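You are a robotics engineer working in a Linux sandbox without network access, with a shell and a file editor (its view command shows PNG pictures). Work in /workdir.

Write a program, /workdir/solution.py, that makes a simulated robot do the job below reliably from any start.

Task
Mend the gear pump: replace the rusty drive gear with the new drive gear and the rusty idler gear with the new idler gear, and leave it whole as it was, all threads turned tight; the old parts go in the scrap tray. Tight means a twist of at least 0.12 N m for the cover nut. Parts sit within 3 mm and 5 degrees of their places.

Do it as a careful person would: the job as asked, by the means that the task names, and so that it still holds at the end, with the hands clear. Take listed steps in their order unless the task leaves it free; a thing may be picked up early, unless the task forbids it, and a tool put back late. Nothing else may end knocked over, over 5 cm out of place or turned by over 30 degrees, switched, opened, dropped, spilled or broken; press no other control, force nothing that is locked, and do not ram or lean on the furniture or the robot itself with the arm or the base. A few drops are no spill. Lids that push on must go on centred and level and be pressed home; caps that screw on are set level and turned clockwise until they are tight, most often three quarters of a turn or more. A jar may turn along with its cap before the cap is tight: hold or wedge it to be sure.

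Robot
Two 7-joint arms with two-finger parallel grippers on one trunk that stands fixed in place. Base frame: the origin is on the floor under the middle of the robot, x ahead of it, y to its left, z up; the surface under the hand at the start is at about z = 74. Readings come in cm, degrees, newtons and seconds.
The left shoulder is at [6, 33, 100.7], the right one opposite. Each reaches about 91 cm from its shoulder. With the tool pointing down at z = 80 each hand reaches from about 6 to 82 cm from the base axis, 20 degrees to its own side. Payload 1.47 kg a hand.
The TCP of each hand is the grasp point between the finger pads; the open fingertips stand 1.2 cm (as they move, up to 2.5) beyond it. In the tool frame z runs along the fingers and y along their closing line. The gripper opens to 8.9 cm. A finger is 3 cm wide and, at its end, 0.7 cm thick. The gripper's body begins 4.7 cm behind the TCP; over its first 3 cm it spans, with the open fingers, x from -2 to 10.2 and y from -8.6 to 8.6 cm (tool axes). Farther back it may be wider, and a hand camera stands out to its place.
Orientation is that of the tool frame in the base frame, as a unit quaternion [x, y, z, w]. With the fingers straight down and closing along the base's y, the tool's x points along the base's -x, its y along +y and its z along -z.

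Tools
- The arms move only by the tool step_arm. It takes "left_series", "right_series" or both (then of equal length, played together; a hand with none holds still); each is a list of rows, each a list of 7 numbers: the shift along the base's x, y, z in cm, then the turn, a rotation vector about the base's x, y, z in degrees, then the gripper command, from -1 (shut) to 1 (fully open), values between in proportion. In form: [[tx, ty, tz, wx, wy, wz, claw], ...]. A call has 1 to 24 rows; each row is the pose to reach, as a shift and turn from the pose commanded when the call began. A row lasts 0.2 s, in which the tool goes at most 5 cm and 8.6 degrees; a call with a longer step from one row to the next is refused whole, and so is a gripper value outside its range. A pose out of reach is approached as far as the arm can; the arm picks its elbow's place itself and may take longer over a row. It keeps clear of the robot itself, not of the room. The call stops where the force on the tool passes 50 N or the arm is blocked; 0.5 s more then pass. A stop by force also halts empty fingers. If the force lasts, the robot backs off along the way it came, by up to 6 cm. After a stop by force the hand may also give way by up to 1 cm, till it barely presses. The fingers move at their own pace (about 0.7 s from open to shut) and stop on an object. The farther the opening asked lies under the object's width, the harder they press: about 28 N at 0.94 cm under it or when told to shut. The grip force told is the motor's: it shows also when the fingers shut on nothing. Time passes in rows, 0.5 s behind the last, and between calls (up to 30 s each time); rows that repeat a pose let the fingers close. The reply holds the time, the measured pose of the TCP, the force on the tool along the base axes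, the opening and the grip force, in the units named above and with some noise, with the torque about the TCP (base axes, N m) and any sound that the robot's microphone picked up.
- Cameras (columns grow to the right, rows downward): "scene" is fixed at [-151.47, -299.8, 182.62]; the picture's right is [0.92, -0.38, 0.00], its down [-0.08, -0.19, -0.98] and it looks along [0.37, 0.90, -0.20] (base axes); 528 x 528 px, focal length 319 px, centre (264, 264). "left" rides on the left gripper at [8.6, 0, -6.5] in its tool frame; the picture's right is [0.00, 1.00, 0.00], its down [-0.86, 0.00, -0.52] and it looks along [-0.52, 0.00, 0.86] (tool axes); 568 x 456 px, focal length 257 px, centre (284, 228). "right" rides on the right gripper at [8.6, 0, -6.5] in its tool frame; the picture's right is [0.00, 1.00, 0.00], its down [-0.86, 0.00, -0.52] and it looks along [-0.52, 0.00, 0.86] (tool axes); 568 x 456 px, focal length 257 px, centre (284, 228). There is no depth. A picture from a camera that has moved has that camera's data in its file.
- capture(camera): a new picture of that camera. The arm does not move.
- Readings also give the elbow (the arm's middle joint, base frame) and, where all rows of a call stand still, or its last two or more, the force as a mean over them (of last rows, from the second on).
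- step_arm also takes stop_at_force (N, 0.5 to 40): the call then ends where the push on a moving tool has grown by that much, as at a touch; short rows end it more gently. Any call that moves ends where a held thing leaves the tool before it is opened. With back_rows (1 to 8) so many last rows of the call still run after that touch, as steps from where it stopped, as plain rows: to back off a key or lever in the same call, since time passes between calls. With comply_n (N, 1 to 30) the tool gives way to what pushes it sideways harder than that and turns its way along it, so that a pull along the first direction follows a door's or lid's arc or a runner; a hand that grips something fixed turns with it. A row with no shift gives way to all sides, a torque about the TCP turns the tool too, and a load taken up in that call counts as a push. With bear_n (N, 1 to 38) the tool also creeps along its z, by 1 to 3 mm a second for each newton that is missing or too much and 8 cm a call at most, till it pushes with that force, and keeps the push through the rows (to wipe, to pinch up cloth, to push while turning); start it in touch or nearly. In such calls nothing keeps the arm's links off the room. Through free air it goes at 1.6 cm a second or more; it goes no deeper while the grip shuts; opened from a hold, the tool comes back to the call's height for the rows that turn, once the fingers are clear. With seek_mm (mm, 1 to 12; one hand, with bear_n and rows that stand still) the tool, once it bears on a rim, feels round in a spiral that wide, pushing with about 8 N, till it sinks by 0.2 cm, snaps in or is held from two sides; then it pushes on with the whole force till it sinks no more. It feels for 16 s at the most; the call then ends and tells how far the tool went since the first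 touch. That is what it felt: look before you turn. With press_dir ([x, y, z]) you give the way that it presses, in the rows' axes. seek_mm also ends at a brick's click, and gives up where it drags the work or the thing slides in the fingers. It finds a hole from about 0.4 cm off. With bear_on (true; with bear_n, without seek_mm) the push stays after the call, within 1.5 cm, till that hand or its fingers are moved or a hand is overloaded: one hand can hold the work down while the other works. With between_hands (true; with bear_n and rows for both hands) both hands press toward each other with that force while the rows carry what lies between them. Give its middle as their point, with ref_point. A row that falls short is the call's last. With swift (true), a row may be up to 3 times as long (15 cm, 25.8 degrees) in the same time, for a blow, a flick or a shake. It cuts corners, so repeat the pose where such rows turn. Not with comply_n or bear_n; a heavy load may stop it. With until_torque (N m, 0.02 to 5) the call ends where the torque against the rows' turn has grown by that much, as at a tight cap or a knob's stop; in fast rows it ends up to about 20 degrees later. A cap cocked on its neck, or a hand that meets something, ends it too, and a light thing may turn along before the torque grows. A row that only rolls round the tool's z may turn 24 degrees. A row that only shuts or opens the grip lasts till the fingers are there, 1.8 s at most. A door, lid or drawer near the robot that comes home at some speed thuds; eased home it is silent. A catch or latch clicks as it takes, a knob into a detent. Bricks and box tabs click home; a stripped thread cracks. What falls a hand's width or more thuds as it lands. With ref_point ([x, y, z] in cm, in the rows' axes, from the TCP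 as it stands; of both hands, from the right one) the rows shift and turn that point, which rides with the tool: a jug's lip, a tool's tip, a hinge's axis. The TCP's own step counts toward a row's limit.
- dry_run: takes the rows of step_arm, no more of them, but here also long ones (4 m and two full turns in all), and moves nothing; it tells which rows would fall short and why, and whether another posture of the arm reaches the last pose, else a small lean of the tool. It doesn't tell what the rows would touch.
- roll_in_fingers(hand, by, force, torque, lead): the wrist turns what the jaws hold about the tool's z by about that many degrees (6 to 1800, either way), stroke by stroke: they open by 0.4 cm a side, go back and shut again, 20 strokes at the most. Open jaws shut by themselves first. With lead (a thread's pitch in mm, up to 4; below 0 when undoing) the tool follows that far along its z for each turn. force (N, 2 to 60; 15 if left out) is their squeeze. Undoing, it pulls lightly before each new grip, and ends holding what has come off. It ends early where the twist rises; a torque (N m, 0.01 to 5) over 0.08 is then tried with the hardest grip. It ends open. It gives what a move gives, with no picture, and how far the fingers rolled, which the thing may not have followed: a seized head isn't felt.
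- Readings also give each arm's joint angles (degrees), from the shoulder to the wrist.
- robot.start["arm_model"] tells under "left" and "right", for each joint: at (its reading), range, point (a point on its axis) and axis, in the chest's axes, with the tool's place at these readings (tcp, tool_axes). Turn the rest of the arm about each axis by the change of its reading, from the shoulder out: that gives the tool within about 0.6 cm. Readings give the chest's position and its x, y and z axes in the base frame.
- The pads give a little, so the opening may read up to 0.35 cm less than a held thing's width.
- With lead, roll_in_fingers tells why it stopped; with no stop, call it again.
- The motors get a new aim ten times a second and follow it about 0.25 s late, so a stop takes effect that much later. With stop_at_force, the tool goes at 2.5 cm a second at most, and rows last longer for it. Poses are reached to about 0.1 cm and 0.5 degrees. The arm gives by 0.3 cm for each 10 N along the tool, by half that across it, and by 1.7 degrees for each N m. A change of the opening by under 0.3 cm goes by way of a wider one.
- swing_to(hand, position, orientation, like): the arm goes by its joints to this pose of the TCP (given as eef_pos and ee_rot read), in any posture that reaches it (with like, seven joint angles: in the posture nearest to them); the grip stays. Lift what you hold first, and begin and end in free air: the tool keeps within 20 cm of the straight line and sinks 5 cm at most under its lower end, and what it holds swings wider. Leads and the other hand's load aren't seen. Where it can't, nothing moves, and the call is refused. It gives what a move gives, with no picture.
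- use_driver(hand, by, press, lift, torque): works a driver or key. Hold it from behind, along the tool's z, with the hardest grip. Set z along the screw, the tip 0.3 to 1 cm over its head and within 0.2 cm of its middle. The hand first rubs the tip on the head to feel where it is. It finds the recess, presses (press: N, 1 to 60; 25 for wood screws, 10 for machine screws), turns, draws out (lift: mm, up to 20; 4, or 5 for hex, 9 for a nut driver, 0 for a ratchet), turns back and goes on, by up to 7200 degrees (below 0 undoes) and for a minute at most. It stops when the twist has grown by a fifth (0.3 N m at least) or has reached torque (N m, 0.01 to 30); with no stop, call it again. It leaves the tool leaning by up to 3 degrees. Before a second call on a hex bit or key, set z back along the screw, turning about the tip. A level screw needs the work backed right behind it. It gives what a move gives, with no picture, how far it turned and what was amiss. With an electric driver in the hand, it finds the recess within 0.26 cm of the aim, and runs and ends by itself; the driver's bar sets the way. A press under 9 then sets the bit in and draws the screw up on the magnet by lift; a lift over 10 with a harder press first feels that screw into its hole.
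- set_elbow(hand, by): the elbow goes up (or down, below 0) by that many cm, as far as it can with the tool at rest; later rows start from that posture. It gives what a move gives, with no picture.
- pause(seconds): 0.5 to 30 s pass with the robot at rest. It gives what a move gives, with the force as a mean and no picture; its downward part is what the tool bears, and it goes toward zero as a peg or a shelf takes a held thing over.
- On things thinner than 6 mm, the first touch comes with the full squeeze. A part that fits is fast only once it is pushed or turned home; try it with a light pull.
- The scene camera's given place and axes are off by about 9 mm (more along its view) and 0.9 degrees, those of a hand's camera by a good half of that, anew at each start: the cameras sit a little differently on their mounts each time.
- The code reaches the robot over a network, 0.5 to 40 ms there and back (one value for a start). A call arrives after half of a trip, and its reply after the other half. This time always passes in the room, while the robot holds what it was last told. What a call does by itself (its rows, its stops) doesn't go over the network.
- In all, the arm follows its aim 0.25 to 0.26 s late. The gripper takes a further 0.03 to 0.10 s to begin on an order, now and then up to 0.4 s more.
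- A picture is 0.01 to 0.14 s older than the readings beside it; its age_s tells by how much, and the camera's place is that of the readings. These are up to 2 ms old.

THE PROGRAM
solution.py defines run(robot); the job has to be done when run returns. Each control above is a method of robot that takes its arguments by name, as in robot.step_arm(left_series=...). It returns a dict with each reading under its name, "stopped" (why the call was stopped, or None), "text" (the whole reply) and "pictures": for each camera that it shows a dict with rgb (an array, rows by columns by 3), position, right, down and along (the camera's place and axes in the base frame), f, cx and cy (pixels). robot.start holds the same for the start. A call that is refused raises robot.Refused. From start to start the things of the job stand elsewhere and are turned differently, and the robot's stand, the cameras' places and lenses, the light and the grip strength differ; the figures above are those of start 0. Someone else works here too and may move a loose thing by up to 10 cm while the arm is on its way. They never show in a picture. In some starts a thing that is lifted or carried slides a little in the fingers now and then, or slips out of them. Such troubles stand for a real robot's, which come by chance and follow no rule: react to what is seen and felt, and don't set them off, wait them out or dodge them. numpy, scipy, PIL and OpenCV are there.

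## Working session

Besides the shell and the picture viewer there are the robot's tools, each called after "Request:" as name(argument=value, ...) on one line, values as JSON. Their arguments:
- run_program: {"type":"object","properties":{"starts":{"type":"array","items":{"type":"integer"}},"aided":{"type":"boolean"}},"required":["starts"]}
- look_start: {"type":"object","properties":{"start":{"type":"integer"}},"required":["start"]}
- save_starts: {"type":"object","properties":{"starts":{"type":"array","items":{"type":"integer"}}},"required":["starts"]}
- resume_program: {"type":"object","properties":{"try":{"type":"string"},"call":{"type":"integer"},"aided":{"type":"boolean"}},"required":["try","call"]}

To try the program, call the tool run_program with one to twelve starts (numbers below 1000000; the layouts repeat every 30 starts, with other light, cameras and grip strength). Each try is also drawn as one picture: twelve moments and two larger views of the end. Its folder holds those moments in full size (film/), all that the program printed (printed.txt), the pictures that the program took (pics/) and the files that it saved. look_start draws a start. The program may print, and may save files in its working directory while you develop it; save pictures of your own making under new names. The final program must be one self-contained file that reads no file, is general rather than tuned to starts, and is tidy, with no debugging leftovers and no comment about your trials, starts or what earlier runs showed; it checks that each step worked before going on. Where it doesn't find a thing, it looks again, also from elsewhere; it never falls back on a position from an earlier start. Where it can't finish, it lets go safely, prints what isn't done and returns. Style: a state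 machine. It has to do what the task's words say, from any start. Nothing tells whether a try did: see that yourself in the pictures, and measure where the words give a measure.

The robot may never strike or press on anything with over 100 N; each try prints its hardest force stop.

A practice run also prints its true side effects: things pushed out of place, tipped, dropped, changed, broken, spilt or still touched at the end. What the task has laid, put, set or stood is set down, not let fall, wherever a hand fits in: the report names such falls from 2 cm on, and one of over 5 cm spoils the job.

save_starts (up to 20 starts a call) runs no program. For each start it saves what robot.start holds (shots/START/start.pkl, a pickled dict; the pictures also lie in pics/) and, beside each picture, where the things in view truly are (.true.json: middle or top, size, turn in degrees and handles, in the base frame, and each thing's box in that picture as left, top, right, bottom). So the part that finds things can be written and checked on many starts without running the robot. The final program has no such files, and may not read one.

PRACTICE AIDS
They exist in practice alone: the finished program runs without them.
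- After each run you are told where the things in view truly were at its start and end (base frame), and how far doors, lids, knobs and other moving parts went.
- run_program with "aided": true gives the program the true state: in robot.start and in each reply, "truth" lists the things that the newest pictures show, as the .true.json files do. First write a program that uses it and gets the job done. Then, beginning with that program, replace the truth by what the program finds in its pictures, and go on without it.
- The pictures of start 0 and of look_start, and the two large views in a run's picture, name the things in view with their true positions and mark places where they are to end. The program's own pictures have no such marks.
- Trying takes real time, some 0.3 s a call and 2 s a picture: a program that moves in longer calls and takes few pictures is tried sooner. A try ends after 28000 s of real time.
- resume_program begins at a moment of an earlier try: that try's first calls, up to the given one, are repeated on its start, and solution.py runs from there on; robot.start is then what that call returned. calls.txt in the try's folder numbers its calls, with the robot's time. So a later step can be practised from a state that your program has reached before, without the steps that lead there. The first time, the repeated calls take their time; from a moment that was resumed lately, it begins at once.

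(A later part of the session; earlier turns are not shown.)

```bash
cd /workdir/dev; cat p0_head.py p1_models.py p2_vision.py
```

```text
"""Mend the gear pump: swap both rusty gears for the new ones and close it up again.

Lengths are in cm, angles in degrees, forces in newtons. A pose is a 4 x 4 matrix.
"""
from collections import namedtuple
from copy import copy
from functools import cached_property, lru_cache
from itertools import product

import cv2
import numpy as np
from scipy import ndimage
from scipy.optimize import least_squares
from scipy.spatial.distance import cdist
from scipy.spatial.transform import Rotation

# ------------------------------------------------------------------ geometry

X, Y, Z = np.eye(3)


def unit(v):
    v = np.asarray(v, float)
    return v / np.maximum(np.linalg.norm(v, axis=-1, keepdims=True), 1e-9)


def rot(vector):
    return Rotation.from_rotvec(vector, degrees=True).as_matrix()


def rotvec(matrix):
    return Rotation.from_matrix(matrix[:3, :3]).as_rotvec(degrees=True)


def pose(place=(0, 0, 0), turn=np.eye(3)):
    out = np.eye(4)
    out[:3, :3], out[:3, 3] = turn, place
    return out


def inv(p):
    return pose(-p[:3, :3].T @ p[:3, 3], p[:3, :3].T)


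def apply(p, points):
    return np.asarray(points, float) @ p[:3, :3].T + p[:3, 3]


def shifted(p, by):
    return pose(p[:3, 3] + by, p[:3, :3])


def nudged(p, step):
    """Shift and turn a pose about its own origin, along the axes of its parent frame."""
    return pose(p[:3, 3] + step[:3], rot(step[3:6]) @ p[:3, :3])


def spun(p, angle):
    """Turn a pose about its own z axis."""
    return p @ pose(turn=rot(Z * angle))


def heading(v):
    return float(np.degrees(np.arctan2(v[1], v[0])))


def compass(angle):
    return np.array([np.cos(np.radians(angle)), np.sin(np.radians(angle)), 0.0])


def angle_between(a, b):
    return float(np.degrees(np.arccos(np.clip(unit(a) @ unit(b), -1, 1))))


def wrap(angle, period=360.0):
    return (angle + period / 2) % period - period / 2


def flat_distance(a, b):
    return float(np.hypot(a[0] - b[0], a[1] - b[1]))


def swing(a, b):
    """The smallest rotation that takes direction a to direction b."""
    return rot(unit(np.cross(a, b)) * angle_between(a, b))


# -------------------------------------------------------------- part models

def circle(radius, x=0.0, y=0.0, corners=36):
    a = np.linspace(0, 2 * np.pi, corners, endpoint=False)
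    return np.c_[x + radius * np.cos(a), y + radius * np.sin(a)]


def rectangle(x0, x1, y0, y1):
    return np.array([[x0, y0], [x1, y0], [x1, y1], [x0, y1]], float)


def hull(*outlines):
    return cv2.convexHull(np.vstack(outlines).astype(np.float32))[:, 0].astype(float)


def outward(outline):
    side = np.roll(outline, -1, 0) - outline
    return unit(np.c_[side[:, 1], -side[:, 0]])


def resample(outline, spacing):
    """Evenly spaced points along a closed outline, with its direction at each."""
    loop = np.vstack([outline, outline[:1]])
    run = np.r_[0, np.cumsum(np.linalg.norm(np.diff(loop, axis=0), axis=1))]
    count = max(8, round(run[-1] / spacing))
    at = (np.arange(count) + 0.5) * run[-1] / count

    def along(s):
        return np.c_[np.interp(s % run[-1], run, loop[:, 0]), np.interp(s % run[-1], run, loop[:, 1])]

    chord = along(at + 0.07) - along(at - 0.07)
    straight = np.linalg.norm(chord, axis=1) > 0.125
    return along(at)[straight], unit(chord)[straight]


class Prism:
    """An outline with holes, drawn out along z. Height zero makes it a painted mark."""
    CELL = 0.02

    def __init__(self, outline, z0, z1, holes=(), spacing=0.25, creased=False, rims=(0, 1)):
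        self.outline, self.z0, self.z1, self.creased, self.spacing = outline, z0, z1, creased, spacing
        self.normals = outward(outline)
        self.envelope = cv2.approxPolyDP(hull(outline).astype(np.float32), 0.04, True)[:, 0].astype(float)
        self.facets = outward(self.envelope)
        rims = [(resample(o, spacing), z) for o in (outline, *holes) for z in {(z0, z1)[k] for k in rims}]
        self.points = np.vstack([np.c_[p, np.full(len(p), z)] for (p, _), z in rims])
        self.tangents = np.vstack([np.c_[t, np.zeros(len(t))] for (_, t), _ in rims])
        self.corner = outline.min(0) - 0.1
        size = np.ceil((outline.max(0) + 0.1 - self.corner) / self.CELL).astype(int)
        filled = np.zeros(size[::-1], np.uint8)
        for shape, value in [(outline, 1)] + [(h, 0) for h in holes]:
            cv2.fillPoly(filled, [np.round((shape - self.corner) / self.CELL).astype(np.int32)], value)
        self.solid = cv2.erode(filled, np.ones((5, 5), np.uint8)) > 0

    @property
    def corners(self):
        return np.array([(x, y, z) for x, y in self.envelope for z in (self.z0, self.z1)])

    def distance(self, points):
        """About how far points lie outside the prism's envelope."""
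        aside = (points[:, :2] @ self.facets.T - (self.facets * self.envelope).sum(1)).max(1)
        above = np.maximum(self.z0 - points[:, 2], points[:, 2] - self.z1)
        return np.hypot(aside.clip(0), above.clip(0)) + np.maximum(aside, above).clip(None, 0)

    def edges(self, eye):
        facing = np.einsum("ij,ij->i", self.normals, eye[:2] - self.outline) > 0
        upright = self.outline if self.creased else self.outline[facing != np.roll(facing, 1)]
        levels = np.arange(self.z0 + 0.15, self.z1 - 0.1, max(self.spacing, 0.25))
        sides = np.c_[np.repeat(upright, len(levels), 0), np.tile(levels, len(upright))]
        return np.vstack([self.points, sides]), np.vstack([self.tangents, np.tile(Z, (len(sides), 1))])

    def hides(self, points, eye):
        hidden = np.zeros(len(points), bool)
        if self.z1 - self.z0 < 0.08:
            return hidden
        ray = eye - points
        ray[np.abs(ray) < 1e-6] = 1e-6
        low = np.r_[self.corner, self.z0 + 0.03]
        high = np.r_[self.outline.max(0), self.z1 - 0.03]
        a, b = (low - points) / ray, (high - points) / ray
        enter = np.minimum(a, b).max(1).clip(0, None)
        leave = np.maximum(a, b).min(1).clip(None, 1)
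        k = np.flatnonzero(enter < leave)
        steps = enter[k, None] + (leave - enter)[k, None] * np.linspace(0.0, 1.0, 24)
        cells = ((points[k, None, :2] + steps[..., None] * ray[k, None, :2] - self.corner) / self.CELL + 0.5)
        cells = cells.astype(int).clip(0, np.array(self.solid.shape[::-1]) - 1)
        hidden[k] = self.solid[cells[..., 1], cells[..., 0]].any(1)
        return hidden


class Model:
    """A rigid part made of prisms. Screens hide edges but show none of their own.

    With elbow_room, edges of different prisms that look closer than so many pixels are left out.
    The hands keep clear of its solids, by an extra margin where its pose is only roughly known.
    """

    def __init__(self, prisms, screens=(), elbow_room=0.0, solids=(), margin=0.0):
        self.prisms, self.screens, self.elbow_room, self.margin = list(prisms), list(screens), elbow_room, margin
        self.solids = list(solids) or [p for p in self.prisms + self.screens if p.z1 > p.z0]
        self.corners = np.vstack([p.corners for p in self.solids])

    def gap(self, points, limit):
        """How near the points come to the part, if that is less than the limit."""
        reach = limit + self.margin
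        near = points[((points > self.corners.min(0) - reach) & (points < self.corners.max(0) + reach)).all(1)]
        return min([reach] + [p.distance(near).min() for p in self.solids if len(near)]) - self.margin

    def hides(self, points, eye):
        return np.any([p.hides(points, eye) for p in self.prisms + self.screens], axis=0)

    def edges(self, eye, focal):
        parts = [p.edges(eye) for p in self.prisms]
        points, tangents = map(np.vstack, zip(*parts))
        seen = ~self.hides(points, eye)
        if self.elbow_room:
            owner = np.concatenate([np.full(len(p), k) for k, (p, _) in enumerate(parts)])[seen]
            rays, runs = unit(points[seen] - eye), tangents[seen]
            gaps = focal * (rays[:, None] - rays[None])
            aside = np.abs(np.einsum("ijk,ik->ij", gaps, unit(np.cross(rays, runs))))
            near = (aside < self.elbow_room) & (np.linalg.norm(gaps, axis=2) < 2 * self.elbow_room)
            seen[seen] = ~(near & (owner[:, None] != owner[None])).any(1)
        return points[seen], tangents[seen]


STUD_Y, BORE_Y = 5.8, 1.8
DECK_Z, STUD_Z = 6.5, 10.3
PLATE_H, COVER_H, NUT_H = 0.8, 1.6, 1.5
LID_Z = DECK_Z + PLATE_H + COVER_H
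NUT_FLATS, PITCH = 1.7, 0.15
SHAFT_R, TEETH_R, TEETH_H, JOURNAL = 0.7, 2.05, 2.0, 2.9
FLANGE_W = 5.6
TRAY_H, TRAY_FLOOR = 3.45, 0.4


def flange(grown=0.0):
    """The outline that the pump's body, wear plate and cover share."""
    return hull(*(circle(r + grown, 0, s * y, 72)
                  for r, y in ((FLANGE_W / 2, BORE_Y), (1.3, STUD_Y)) for s in (1, -1)))


FLANGE = flange()
HEXAGON = circle(NUT_FLATS / np.sqrt(3), corners=6)
STUD_HOLES = [circle(0.63, 0, s * STUD_Y) for s in (1, -1)]
BORES = [circle(0.83, 0, s * BORE_Y) for s in (1, -1)]
TOOTH = [(1.42, 0.19), (1.62, 0.21), (1.80, 0.19), (1.94, 0.14), (TEETH_R, 0.08)]
TEETH = np.array([(rot(Z * 30 * k) @ [np.sqrt(r * r - w * w), w, 0])[:2] for k in range(12)
                  for r, w in [(r, -w) for r, w in TOOTH] + TOOTH[::-1]])


def gear_model(foot, top, ends=True):
    """The origin is the middle of the teeth; z runs to the end that is up in the pump."""
    shafts = [Prism(circle(SHAFT_R), z0, z1, spacing=0.2, rims=rims)
              for z0, z1, rims in ((0.1 - foot, -TEETH_H / 2, [1]), (TEETH_H / 2, top - 0.1, [0]))]
    tips = [Prism(circle(SHAFT_R - 0.05), z, z, spacing=0.2) for z in (0.05 - foot, top - 0.05) if ends]
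    return Model([Prism(TEETH, -TEETH_H / 2, TEETH_H / 2, spacing=0.2), *shafts, *tips])


def pump_model():
    """The closed pump. The origin is on the bench, and y runs from the idler to the drive gear."""
    marks = [circle(0.48, x, y) for x in (-4.1, 4.1) for y in (-7.59, 7.59)]
    marks += [circle(0.76, -4.01, 2.07), rectangle(-4.73, -3.48, 3.13, 6.6)]
    return Model([Prism(rectangle(-4.92, 4.92, -8.46, 8.46), 0, 0, spacing=0.5),
                  Prism(rectangle(-5, 5, -8.49, 8.49), 0.92, 0.92, spacing=0.7),
                  *(Prism(m, 1.02, 1.02, spacing=0.3) for m in marks),
                  Prism(FLANGE, 1.0, 1.0, spacing=0.5),
                  Prism(flange(-0.04), LID_Z - 0.09, LID_Z - 0.09, spacing=0.4),
                  Prism(circle(1.02, 0, BORE_Y), LID_Z + 0.5, LID_Z + 0.5)],
                 [Prism(rectangle(-4.92, 4.92, -8.46, 8.46), 0, 0.92), Prism(flange(-0.03), 1.0, LID_Z - 0.1),
                  Prism(rectangle(-4.2, 4.2, -1.1, 1.1), 4.3, 6.45),
                  Prism(circle(0.8, 0, BORE_Y), LID_Z, LID_Z + 2.3),
                  *(Prism(circle(1.1, 0, s * STUD_Y), LID_Z, LID_Z + NUT_H) for s in (1, -1))], elbow_room=3.0)


def body_model():
    """The pump without its loose parts."""
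    pockets = [circle(2.2, 0, s * BORE_Y) for s in (1, -1)]
    return Model([Prism(FLANGE, DECK_Z - TEETH_H, DECK_Z, pockets)],
                 [Prism(FLANGE, 1.0, DECK_Z - TEETH_H), Prism(rectangle(-5, 5, -8.5, 8.5), 0, 1.0),
                  Prism(rectangle(-4.2, 4.2, -1.1, 1.1), 4.3, 6.45),
                  *(Prism(circle(0.5, 0, s * STUD_Y), DECK_Z, STUD_Z) for s in (1, -1))])


def leaflet_model():
    """The leaflet's board, with x running up from the middle of its lower edge."""
    panels = [rectangle(x0, x1, y, y + 10.1) for x0, x1 in ((0.85, 14.0), (14.0, 27.3))
              for y in (-20.2, -10.1, 0.0, 10.1)]
    marks = panels[::2] + [rectangle(4.0, 9.3, -19.8, -10.7), rectangle(0.1, 29.7, -21, 21)]
    return Model([Prism(m, 0, 0, spacing=0.8) for m in marks],
                 solids=[Prism(marks[-1], -5, 0), Prism(rectangle(2.5, 20, -21, 21), -17.5, -5)], margin=0.8)


def tray_model():
    rim = hull(*(circle(1.0, x, y) for x in (-5.45, 5.45) for y in (-7.9, 7.9)))
    walls = [rectangle(x, x + 0.4, -9, 9) for x in (-6.5, 6.1)] + [rectangle(-6.5, 6.5, y, y + 0.4) for y in (-9, 8.6)]
    return Model([Prism(rim, TRAY_H, TRAY_H, spacing=0.5), Prism(rim, 0, 0, spacing=1.0)],
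                 [Prism(w, 0, TRAY_H - 0.05) for w in walls] + [Prism(rim, 0, TRAY_FLOOR)], margin=0.1)


GEAR_TOP = {"drive": 5.6, "idler": 2.9}
GEAR_FOOT = TEETH_H / 2 + JOURNAL
MODELS = {
    "pump": pump_model(),
    "body": body_model(),
    "drive": gear_model(GEAR_FOOT, GEAR_TOP["drive"]),
    "idler": gear_model(GEAR_FOOT, GEAR_TOP["idler"]),
    "gear": gear_model(GEAR_TOP["idler"], GEAR_TOP["idler"], ends=False),
    "tray": tray_model(),
    "rack": Model([Prism(rectangle(-2.8, 2.8, -11.35, 11.35), 0, 3.5,
                         [circle(0.8, 0, y) for y in (-8.25, -2.75, 2.75, 8.25)], spacing=0.6, creased=True)],
                  [Prism(rectangle(-1.2, 1.2, -13.7, 13.7), 0, 0.5)], margin=0.1),
    "leaflet": leaflet_model(),
    "nut": Model([Prism(0.976 * HEXAGON, 0.035, NUT_H - 0.035, [circle(0.53)], spacing=0.15, creased=True)],
                 solids=[Prism(HEXAGON, 0, NUT_H)]),
    "plate": Model([Prism(FLANGE, 0, PLATE_H, STUD_HOLES + BORES)]),
    "cover": Model([Prism(FLANGE, 0, COVER_H, STUD_HOLES),
                    Prism(circle(1.05, 0, BORE_Y), COVER_H + 0.5, COVER_H + 0.5, spacing=0.15),
                    Prism(circle(1.03, 0, -BORE_Y), COVER_H + 0.1, COVER_H + 0.1),
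                    *(Prism(bore, 0, 0, spacing=0.15) for bore in BORES)]),
}


# ------------------------------------------------------------------- vision

CAMERA = pose((8.64, -0.03, -6.52), np.array([[0, 1, 0], [-0.856, 0, -0.517], [-0.517, 0, 0.856]]).T)
CAMERA[:3, :3] = rot(rotvec(CAMERA))


def fingertip(opening):
    """How far the fingertips stand beyond the tool's grasp point."""
    return float(np.interp(opening, [0, 2, 4, 5, 6, 7, 8, 8.9], [2.47, 2.5, 2.41, 2.29, 2.11, 1.88, 1.58, 1.24]))


def sample(image, uv):
    uv = np.asarray(uv, np.float32)
    flat = uv.reshape(-1, 2)
    padded = np.zeros((-(-max(len(flat), 1) // 256) * 256, 2), np.float32)
    padded[:len(flat)] = flat
    out = cv2.remap(image, padded.reshape(-1, 256, 2), None, cv2.INTER_LINEAR, borderMode=cv2.BORDER_REPLICATE)
    return out.reshape(-1, *image.shape[2:])[:len(flat)].reshape(*uv.shape[:-1], *image.shape[2:])


class Mount:
    """How a hand camera truly sits, relative to the place that the robot reports for it."""

    def __init__(self):
        self.error = np.eye(4)
        self.known = False


class View:
    """One picture of a hand camera."""
    BINS = 8

    def __init__(self, picture, mount, opening):
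        self.rgb = np.ascontiguousarray(picture["rgb"])
        self.smooth = cv2.GaussianBlur(self.rgb.astype(np.float32), (0, 0), 0.7)
        self.focal = picture["f"]
        self.centre = np.array([picture["cx"], picture["cy"]]) - 0.5
        axes = np.array([picture["right"], picture["down"], picture["along"]]).T
        self.reported = pose(picture["position"], rot(rotvec(axes)))
        self.tool = self.reported @ inv(CAMERA)
        self.mount, self.opening = mount, opening
        self.open_sky = self._beside_fingers()
        red, green, blue = np.moveaxis(np.log(cv2.GaussianBlur(self.smooth, (0, 0), 0.8) + 8), 2, 0)
        self.warmth, self.purple = red - blue, red + blue - 2 * green
        self.smooth *= 160 / max(np.percentile(self.smooth[..., 1][self.open_sky > 0], 70), 60)

    @property
    def camera(self):
        return self.reported @ self.mount.error

    def pixels(self, points):
        """Where points given in the camera's frame lie in the picture."""
        return self.focal * points[..., :2] / np.maximum(points[..., 2:], 0.5) + self.centre

    def project(self, points):
        return self.pixels(apply(inv(self.camera), points))

    def cast(self, uv, level):
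        """Where the rays through pixels meet a level plane."""
        uv = np.asarray(uv, float)
        rays = np.concatenate([(uv - self.centre) / self.focal, np.ones((*uv.shape[:-1], 1))], -1)
        rays = rays @ self.camera[:3, :3].T
        eye = self.camera[:3, 3]
        return eye + rays * (level - eye[2]) / np.minimum(rays[..., 2:], -0.05)

    def usable(self, uv):
        return sample(self.open_sky, uv) > 0

    def _beside_fingers(self):
        mask = np.full(self.rgb.shape[:2], 255, np.uint8)
        to_camera = inv(CAMERA @ self.mount.error)
        for block in finger_blocks(self.opening):
            corners = self.pixels(apply(to_camera, block))
            cv2.fillConvexPoly(mask, np.round(hull(corners)).astype(np.int32), 0)
        mask[[0, -1]], mask[:, [0, -1]], mask[-14:] = 0, 0, 0
        margin = 7 if self.mount.known else 21
        return (cv2.erode(mask, np.ones((margin, margin), np.uint8)) > 0).astype(np.uint8)

    @cached_property
    def wood(self):
        """The pixels that have the colour of the bench top."""
        likely = (self.open_sky > 0) & (self.warmth > 0.35) & (np.abs(self.purple) < 0.3)
        if not likely.any():
            return likely
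        warmth, purple = np.median(self.warmth[likely]), np.median(self.purple[likely])
        like = (self.warmth > 0.7 * warmth) & (np.abs(self.purple - purple * self.warmth / warmth) < 0.16)
        return like & (self.open_sky > 0)

    @cached_property
    def plain(self):
        """The pixels of bench-top colour that lie on no edge."""
        shade = cv2.GaussianBlur(np.log(self.smooth + 20), (0, 0), 0.9)
        slope = np.dstack([cv2.Sobel(shade, cv2.CV_32F, *d, scale=0.125) for d in ((1, 0), (0, 1))])
        return self.wood & (np.linalg.norm(slope, axis=2) < 0.07)

    def covered(self, things, margin):
        """The pixels that lie on or near these things."""
        mask = np.zeros(self.rgb.shape[:2], np.uint8)
        for model, where in things:
            for solid in model.solids:
                uv = self.project(apply(where, solid.corners))
                cv2.fillConvexPoly(mask, np.round(hull(uv)).astype(np.int32), 1)
        return cv2.dilate(mask, np.ones((2 * margin + 1, 2 * margin + 1), np.uint8)) > 0

    def apart_from(self, things):
        """The same picture with these things blanked out."""
        rest = copy(self)
        rest.open_sky = self.open_sky * ~self.covered(things, 3)
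        return rest

    @lru_cache(maxsize=12)
    def responses(self, blur):
        """For each edge direction, how much a pixel looks like it lies on such an edge (0 on average)."""
        gx, gy = (cv2.Sobel(self.smooth, cv2.CV_32F, *d, scale=0.125) for d in ((1, 0), (0, 1)))
        xx, yy, xy = (gx * gx).sum(2), (gy * gy).sum(2), (gx * gy).sum(2)
        twice = np.arctan2(2 * xy, xx - yy)
        strength = (xx + yy) / (xx + yy + 7.0 ** 2) * self.open_sky
        agree = (np.cos(twice - 2 * np.pi * k / self.BINS) for k in range(self.BINS))
        return np.array([cv2.GaussianBlur((strength * a).astype(np.float32), (0, 0), blur) for a in agree], np.float16)

    def outline(self, model, placed, others=()):
        """The model's visible edge points, with their pixels and the edge's normal there."""
        to_camera = inv(self.camera) @ placed
        points, tangents = model.edges(inv(to_camera)[:3, 3], self.focal)
        seen = apply(to_camera, points)[:, 2] > 2
        for other, where in others:
            local = inv(where) @ placed
            seen &= ~other.hides(apply(local, points), apply(inv(where), self.camera[:3, 3]))
        uv = self.pixels(apply(to_camera, points))
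        run = unit(self.pixels(apply(to_camera, points + 0.01 * tangents)) - uv)
        return points[seen], uv[seen], np.c_[-run[seen, 1], run[seen, 0]]

    def nearest_edges(self, uv, normals, reach):
        """Along each normal, the offset of the best edge within reach, and its quality from 0 to 1."""
        s = np.arange(-reach - 1.0, reach + 1.01, 0.5)
        across = np.c_[-normals[:, 1], normals[:, 0]]
        line = uv[:, None] + s[None, :, None] * normals[:, None]
        left, middle, right = (sample(self.smooth, line + k * across[:, None]) for k in (-1, 0, 1))
        profile = (left + middle + right) / 3
        slope = np.linalg.norm(profile[:, 2:] - profile[:, :-2], axis=2)
        skew = np.linalg.norm(right - left, axis=2)[:, 2:-2] / 2
        before, here, after = slope[:, :-2], slope[:, 1:-1], slope[:, 2:]
        quality = here ** 2 / (here ** 2 + 6.0 ** 2 + 4 * skew ** 2) * ((here >= before) & (here > after))
        worth = quality * here ** 0.25 * np.exp(-0.5 * (s[2:-2] / (0.7 * reach)) ** 2)
        k, best = np.arange(len(uv)), worth.argmax(1)
        bend = np.minimum(before[k, best] - 2 * here[k, best] + after[k, best], -1e-6)
        offset = s[2:-2][best] + (0.25 * (before[k, best] - after[k, best]) / bend).clip(-0.25, 0.25)
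        return offset, quality[k, best] * self.usable(uv) * self.usable(uv + offset[:, None] * normals)


def finger_blocks(opening):
    """Convex blocks that enclose each finger and its links, in the tool's frame."""
    gap, tip = opening / 2, fingertip(opening)
    sections = [[(gap, gap + 0.6, 1.1, tip), (gap, gap + 0.65, 1.5, tip - 0.7), (gap, gap + 0.7, 1.5, tip - 5.6)],
                [(gap + 0.5, gap + 1.15, 1.2, tip - 1.7), (gap + 0.5, gap + 1.3, 1.2, tip - 5.6)],
                [(gap + 0.7, gap + 1.8, 1.4, tip - 4.5), (gap + 0.5, gap + 2.2, 1.4, tip - 5.6),
                 (1.2 + 0.33 * gap, 0.45 * gap + 5.6, 1.4, -6.5)]]
    return [np.array([(sx * x, side * y, z) for y0, y1, x, z in section for y in (y0, y1) for sx in (1, -1)])
            for section in sections for side in (1, -1)]


def adjust(model, views, place, slack, reaches, others=(), first=0.0):
    """Find the numbers q for which the model at place(q, view) lies on the pictures' edges.

    slack tells how far each number may be from 0. Returns q and the share of edges that agree.
    """
    slack = np.asarray(slack, float)
    q = np.zeros(len(slack)) + first
    steps = np.diag(np.minimum(slack, 1.0) * 1e-3)
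    for reach in reaches:
        matches = []
        for view in views:
            points, uv, normals = view.outline(model, place(q, view), others)
            offset, quality = view.nearest_edges(uv, normals, reach)
            k = quality > 0.15
            matches.append((view, points[k], uv[k] + offset[k, None] * normals[k], normals[k], quality[k]))

        def misses(at):
            return np.concatenate([((v.pixels(apply(inv(v.camera) @ place(at, v), p)) - goal) * n).sum(1)
                                   for v, p, goal, n, _ in matches])

        quality = np.concatenate([m[4] for m in matches])
        miss = misses(q)
        slopes = np.stack([(misses(q + d) - miss) / d.sum() for d in steps], 1)
        change = np.zeros(len(q))
        for _ in range(4):
            weight = quality / (1 + ((miss + slopes @ change) / (0.3 * reach)) ** 2) ** 2
            normal = slopes.T @ (slopes * weight[:, None]) + np.diag(slack ** -2.0)
            change = -np.linalg.solve(normal, slopes.T @ (weight * miss) + q / slack ** 2)
        q = q + change
    return q, agreement(model, views, lambda view: place(q, view), others)


def agreement(model, views, place, others=()):
    """The share of the model's visible edges that the pictures confirm."""
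    good, count = 0.0, 0.0
    for view in views:
        _, uv, normals = view.outline(model, place(view), others)
        offset, quality = view.nearest_edges(uv, normals, 2.0)
        good += (quality * np.exp(-0.5 * (offset / 0.9) ** 2)).sum()
        count += view.usable(uv).sum() + 0.1 * len(uv)
    return good / max(count, 20.0)


FREE = (1.0, 1.0, 1.0, 10.0, 10.0, 10.0)
LEVEL = (1.0, 1.0, 0.02, 0.05, 0.05, 10.0)
SEATED = (0.03, 0.03, 0.5, 0.3, 0.3, 10.0)


def fit(model, views, start, slack=FREE, reaches=(4, 3, 2, 2, 1.5), others=(), held=False):
    """Refine a part's pose: in the base frame, or in the tool's frame if it is held."""
    def place(q, view):
        return view.tool @ nudged(start, q) if held else nudged(start, q)

    q, score = adjust(model, views, place, slack, reaches, others)
    return nudged(start, q), score


def best_fit(model, views, starts, slack, others=(), held=False):
    """The best of the fits from several starts, with a slight preference for the first."""
    found = [fit(model, views, start, slack, (3, 2, 2, 1.5), others, held) for start in starts]
    return max(found, key=lambda f: f[1] + (0.05 if held else 0.02) * (f is found[0]))
```

```bash
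cd /workdir/dev; cat p3_find.py
```

```text
# ----------------------------------------------------------- finding things

def search(model, views, starts, radius, step, blur, others=(), plane=(X, Y)):
    """Slide the model over a grid round each start pose; the best pose for each, best first."""
    span = np.arange(-round(radius / step), round(radius / step) + 1) * step
    grid = np.array([(x, y) for x in span for y in span if np.hypot(x, y) <= radius + 1e-6]) @ np.array(plane)
    found = []
    for start in starts:
        total = np.zeros(len(grid))
        for view in views:
            points, _, normals = view.outline(model, start, others)
            thin = slice(None, None, 1 + len(points) // 160)
            to_camera = inv(view.camera)
            local = apply(to_camera @ start, points[thin]).astype(np.float32)
            uv = view.pixels(local + (grid @ to_camera[:3, :3].T).astype(np.float32)[:, None])
            maps = view.responses(blur)
            u, v = (np.rint(uv[..., k]).clip(0, maps.shape[2 - k] - 1).astype(int) for k in (0, 1))
            bins = np.rint(np.arctan2(normals[thin, 1], normals[thin, 0]) / np.pi * view.BINS).astype(int)
            total += maps[bins % view.BINS, v, u].sum(1, np.float32) * thin.step / np.sqrt(len(points) + 20)
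        found.append((total.max(), shifted(start, grid[total.argmax()])))
    return [p for _, p in sorted(found, key=lambda f: -f[0])]


def home_in(model, views, starts, radius, slack=LEVEL):
    """Search a large thing coarsely, then finely; returns its pose and the agreement."""
    found = []
    for rough in search(model, views, starts, radius, 0.8, 3.5)[:3]:
        near = [nudged(rough, np.r_[0, 0, 0, Z * a]) for a in (-6, -3, 0, 3, 6)]
        found.append(fit(model, views, search(model, views, near, 1.5, 0.3, 2.0)[0], slack, (6, 4, 3, 2, 2)))
    return max(found, key=lambda f: f[1])


def find_pump(view, level):
    """Poses for the pump, from green patches that have bench round them, each with a score."""
    green = cv2.morphologyEx(((view.purple < -0.2) & ~view.wood & (view.open_sky > 0)).astype(np.uint8),
                             cv2.MORPH_OPEN, np.ones((2, 2)))
    _, _, stats, middles = cv2.connectedComponentsWithStats(green)
    ring = np.c_[circle(11.0), np.zeros(36)]
    found, tried = [], []
    for k in 1 + np.argsort(-stats[1:, cv2.CC_STAT_AREA])[:30]:
        spot = view.cast(middles[k], level + 3.5) - Z * 3.5
        among_wood = sample(view.wood.astype(np.uint8), view.project(spot + ring)).mean()
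        if among_wood > 0.35 and len(tried) < 4 and all(flat_distance(spot, s) > 4 for s in tried):
            tried.append(spot)
            starts = [pose(spot + Z * z, rot(Z * yaw)) for yaw in range(0, 360, 15) for z in (-0.6, 0.6)]
            where, score = home_in(MODELS["pump"], [view], starts, 6.5, (1, 1, 0.5, 0.5, 0.5, 10))
            found.append((pose(np.r_[where[:2, 3], level], rot(Z * heading(where[:3, 0]))), score))
    return found


def find_fixture(name, views, centre, radius):
    """Find the tray, the rack or the leaflet; returns its pose and the agreement."""
    yaws, tilt = (range(-42, 43, 6), -63) if name == "leaflet" else (range(-90, 90, 9), 0)
    return home_in(MODELS[name], views, [pose(centre, rot(Z * yaw) @ rot(Y * tilt)) for yaw in yaws], radius)


BENCH_X, BENCH_Y = np.arange(20, 95, 0.5), np.arange(-55, 55, 0.5)


def bench_grid(level):
    return np.stack([*np.meshgrid(BENCH_X, BENCH_Y, indexing="ij"), np.full((len(BENCH_X), len(BENCH_Y)), level)], -1)


def bench_cells(points):
    cells = np.rint((points[..., :2] - (BENCH_X[0], BENCH_Y[0])) / 0.5).astype(int)
    return cells.clip(0, (len(BENCH_X) - 1, len(BENCH_Y) - 1))


def bare_bench(views, level):
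    """For each cell of the bench grid, how far the pictures show bare wood all round it."""
    grid = bench_grid(level)
    bare = np.any([sample(ndimage.binary_erosion(v.wood, iterations=2).astype(np.uint8), v.project(grid))
                   for v in views], axis=0)
    return 0.5 * ndimage.distance_transform_edt(np.pad(bare, 1))[1:-1, 1:-1]


def inland(bare):
    """For each cell of the bench grid, how far it is from the bench's edge; 0 off the bench."""
    regions, _ = ndimage.label(bare > 1.0)
    cells = np.argwhere(regions == 1 + np.bincount(regions.ravel(), minlength=2)[1:].argmax())
    top = cv2.fillConvexPoly(np.zeros(bare.shape, np.uint8), hull(cells[:, ::-1]).astype(np.int32), 1)
    return 0.5 * ndimage.distance_transform_edt(top)


def strangers(views, known, level, bench):
    """Spots on the bench where a small thing shows that isn't one of the known ones, plainest first."""
    grid, masks = bench_grid(level), []
    for view in views:
        pixels = np.dstack(np.indices(view.open_sky.shape)[::-1])
        cells = bench_cells(view.cast(pixels, level))
        sees = (view.open_sky > 0) & ~view.covered(known, 3) & (bench[cells[..., 0], cells[..., 1]] > 0)
        odd = cv2.morphologyEx((sees & ~view.plain).astype(np.uint8), cv2.MORPH_OPEN, np.ones((2, 2)))
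        _, labels, stats, middles = cv2.connectedComponentsWithStats(odd)
        scale = np.linalg.norm(view.cast(middles, level + 3) - view.camera[:3, 3], axis=1) / view.focal
        small = (stats[:, 2:4].max(1) * scale < 18) & (scale < 0.25)
        sees &= (odd == 0) | small[labels]
        masks.append(np.dstack([sees & (odd > 0), sees]).astype(np.float32))
    strength = np.zeros(grid.shape[:2])
    for height in (1.0, 2.2, 3.6, 4.8):
        total = sum(sample(m, v.project(grid + Z * height)) for v, m in zip(views, masks))
        odd, seen = np.moveaxis(cv2.GaussianBlur(total, (0, 0), 1.8), 2, 0)
        strength = np.maximum(strength, odd / (seen + 1.5) * (bench > 0))
    peaks = np.argwhere((strength == ndimage.maximum_filter(strength, 13)) & (strength > 0.15))
    spots = []
    for i, j in sorted(peaks, key=lambda p: -strength[tuple(p)]):
        if all(flat_distance(grid[i, j], s) > 3 for s in spots):
            spots.append(grid[i, j])
    return spots


def resting(model, turn, spot):
    """The pose of a part so turned that rests on the level of the spot."""
    return pose(spot - Z * (model.corners @ turn[2]).min(), turn)


def evidence(model, views, placed, others):
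    """How much more the pictures confirm of a part's edges than chance would."""
    total = 0.0
    for view in views:
        _, uv, normals = view.outline(model, placed, others)
        offset, quality = view.nearest_edges(uv, normals, 2.5)
        total += (quality * np.exp(-0.5 * (offset / 1.3) ** 2) - 0.3 * view.usable(uv)).sum()
    return total


def settle(model, views, rough, spins, others):
    """Refine a roughly known pose in any attitude; returns the pose and the agreement."""
    near = [nudged(spun(rough, spin), np.r_[0, 0, 0, Z * a]) for a in (-5, 0, 5) for spin in spins]
    return fit(model, views, search(model, views, near, 0.6, 0.15, 1.3, others)[0], others=others)


def find_gear(views, spot, radius, others):
    """Search a gear near a spot, standing, leaning or lying; returns its kind, its pose and the agreement."""
    core = MODELS["gear"]
    standing = [pose(spot + Z * GEAR_FOOT, rot(Z * phase)) for phase in range(0, 30, 6)]
    lying = [pose(spot + Z * height, rot(Z * yaw) @ rot(Y * tilt) @ rot(Z * 15))
             for tilt, height, end in ((58, 2.2, 360), (73, 2.2, 360), (90, 2.0, 180)) for yaw in range(0, end, 15)]
    found = [fit(core, views, p, LEVEL, others=others) for p in search(core, views, standing, radius, 0.2, 1.3)[:2]]
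    found += [settle(core, views, p, (-10, 0, 10), others) for p in search(core, views, lying, radius, 0.3, 1.6)[:8]]
    best = max(found, key=lambda f: f[1])[0]
    stands = best[2, 2] > 0.99
    ways = []
    for kind in GEAR_TOP:
        for start in [best] if stands else [best, best @ pose(turn=rot(Y * 180))]:
            place, score = fit(MODELS[kind], views, start, LEVEL if stands else FREE, (2, 2, 1.5), others)
            sunk = max(0.0, spot[2] - 0.3 - apply(place, MODELS[kind].corners)[:, 2].min())
            ways.append((evidence(MODELS[kind], views, place, others) - 100 * sunk, kind, place, score))
    return max(ways, key=lambda way: way[0])[1:]


def colour_fits(views, part, place):
    """Whether what lies at this pose has the part's colour: rust is redder than the bench, bronze more yellow."""
    def against_bench(channel, points):
        pairs = [(value, np.median(getattr(view, channel)[view.wood]))
                 for view in views for uv in [view.project(apply(place, points))]
                 for value in sample(getattr(view, channel), uv)[view.usable(uv)]]
        return np.median(pairs or [(0, 0)], axis=0)

    if part.is_gear:
        core = [(x, y, z) for x, y in circle(0.5, corners=8) for z in (-2, -0.7, 0, 0.7, 2)]
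        own, bench = against_bench("purple", core)
        return (own > bench + 0.18) == part.is_rusty
    if part.is_flat:
        own, bench = against_bench("warmth", [(x, y, 1.2) for x in (-1.5, 1.5) for y in (-3.6, -2, 0, 2, 3.6)])
        return (own > 0.7 * bench) == (part.kind == "plate")
    return True


def find_nut(views, spot, radius, others):
    """Search a nut near a spot, upright or on its side; returns its pose and the agreement."""
    model = MODELS["nut"]
    upright = [pose(spot, rot(Z * yaw)) for yaw in range(0, 60, 10)]
    on_side = [resting(model, rot(Z * yaw) @ rot(X * 90), spot) for yaw in range(0, 180, 10)]
    starts = [p for ways in (upright, on_side) for p in search(model, views, ways, radius, 0.15, 1.3, others)[:3]]
    return max((fit(model, views, p, LEVEL, others=others) for p in starts), key=lambda f: f[1])


def spot_flat(model, views, spot, radius, others):
    """The level pose near a spot in which the plate or the cover best explains the edges of no other thing."""
    rest = [view.apart_from(others) for view in views]
    rough = search(model, rest, [pose(spot, rot(Z * yaw)) for yaw in range(0, 180, 8)], radius, 0.6, 3.0)
    return max((home_in(model, rest, [p], 0.8) for p in rough[:5]), key=lambda f: f[1])[0]


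def find_flat(model, views, spot, radius, others):
    """Search the plate or the cover near a spot, lying flat or propped up; returns its pose and the agreement."""
    level = spot_flat(model, views, spot, radius, others)
    flat = fit(model, views, level, LEVEL, others=others)
    tilted = [resting(model, level[:3, :3] @ rot(compass(toward) * 8), level[:3, 3]) for toward in range(0, 360, 90)]
    found = [fit(model, views, p, FREE, (6, 5, 4, 3, 2, 2, 1.5), others) for p in tilted]
    if max(score for _, score in found + [flat]) < 0.45:
        found.append(find_cocked(model, views, [level], others))
    flat_top = level[2, 3] + model.corners[:, 2].max()
    propped = [f for f in found if apply(f[0], model.corners)[:, 2].max() > flat_top + 0.5]
    return max([flat] + propped, key=lambda f: f[1] + 0.04 * (f is flat))


def right_way_round(views, cover):
    """Which of the four poses that share this one's outline the cover truly has.

    On top it has a dark shaft seal over the drive gear and a plain boss over the idler; underneath, two dark bores.
    """
    def shade(radius, y, height):
        ring = apply(cover, np.c_[circle(radius, 0, y, 12), np.full(12, COVER_H + height)])
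        return np.median([value for view in views for uv in [view.project(ring)]
                          for value in sample(view.smooth[..., 1], uv)[view.usable(uv)]] or [1.0])

    if all(shade(0.45, y, 0.1) < 0.62 * shade(1.9, y, 0) for y in (BORE_Y, -BORE_Y)):
        return cover @ pose(Z * COVER_H, rot(Y * 180))
    return spun(cover, 180 * (shade(0.8, BORE_Y, 0.4) > shade(0.8, -BORE_Y, 0.4)))


def find_cocked(model, views, places, others):
    """Search a part that lies tilted over one of these poses; returns its pose and the agreement."""
    tilts = [np.zeros(3)] + [compass(toward) * tilt for tilt in (10, 22) for toward in range(0, 360, 45)]
    starts = [nudged(place, np.r_[Z * height, tilt]) for place in places for tilt in tilts for height in range(6)]
    rough = search(model, views, starts, 4.0, 0.35, 2.0, others)[:8]
    return max((settle(model, views, p, (-5, 0, 5), others) for p in rough), key=lambda f: f[1])


def calibrate(views, pump):
    """Work out a camera's mount from pictures of the closed pump; returns the pump's pose and the agreement."""
    model, mount = MODELS["pump"], views[0].mount
    slack = np.array([0.5, 0.5, 0.8, 1, 1, 1, 1, 1, 0.3, 0.01, 0.01, 5])
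    corners = np.array([(x, y, z) for x in (-3, 3) for y in (-7, 7) for z in (0, 8)], float)
    mount.error = np.eye(4)

    def place(q, view):
        return view.camera @ inv(view.camera @ nudged(np.eye(4), q[:6])) @ nudged(pump, q[6:])

    seen = []
    for view in views:
        starts = search(model, [view], [shifted(pump, Z * z) for z in (-1.2, -0.6, 0, 0.6, 1.2)], 2.0, 0.2, 2.0)
        looks, _ = max((fit(model, [view], p, reaches=(6, 4, 3, 2, 2)) for p in starts[:3]), key=lambda f: f[1])
        seen.append(view.project(apply(looks, corners)))

    def misses(q):
        return np.r_[np.ravel([v.project(apply(place(q, v), corners)) - uv for v, uv in zip(views, seen)]), q / slack]

    first = least_squares(misses, np.zeros(12), loss="cauchy").x
    q, score = adjust(model, views, place, slack, (4, 3, 2, 2, 1.5, 1.5), first=first)
    mount.error = nudged(np.eye(4), q[:6])
    return nudged(pump, q[6:]), score
```

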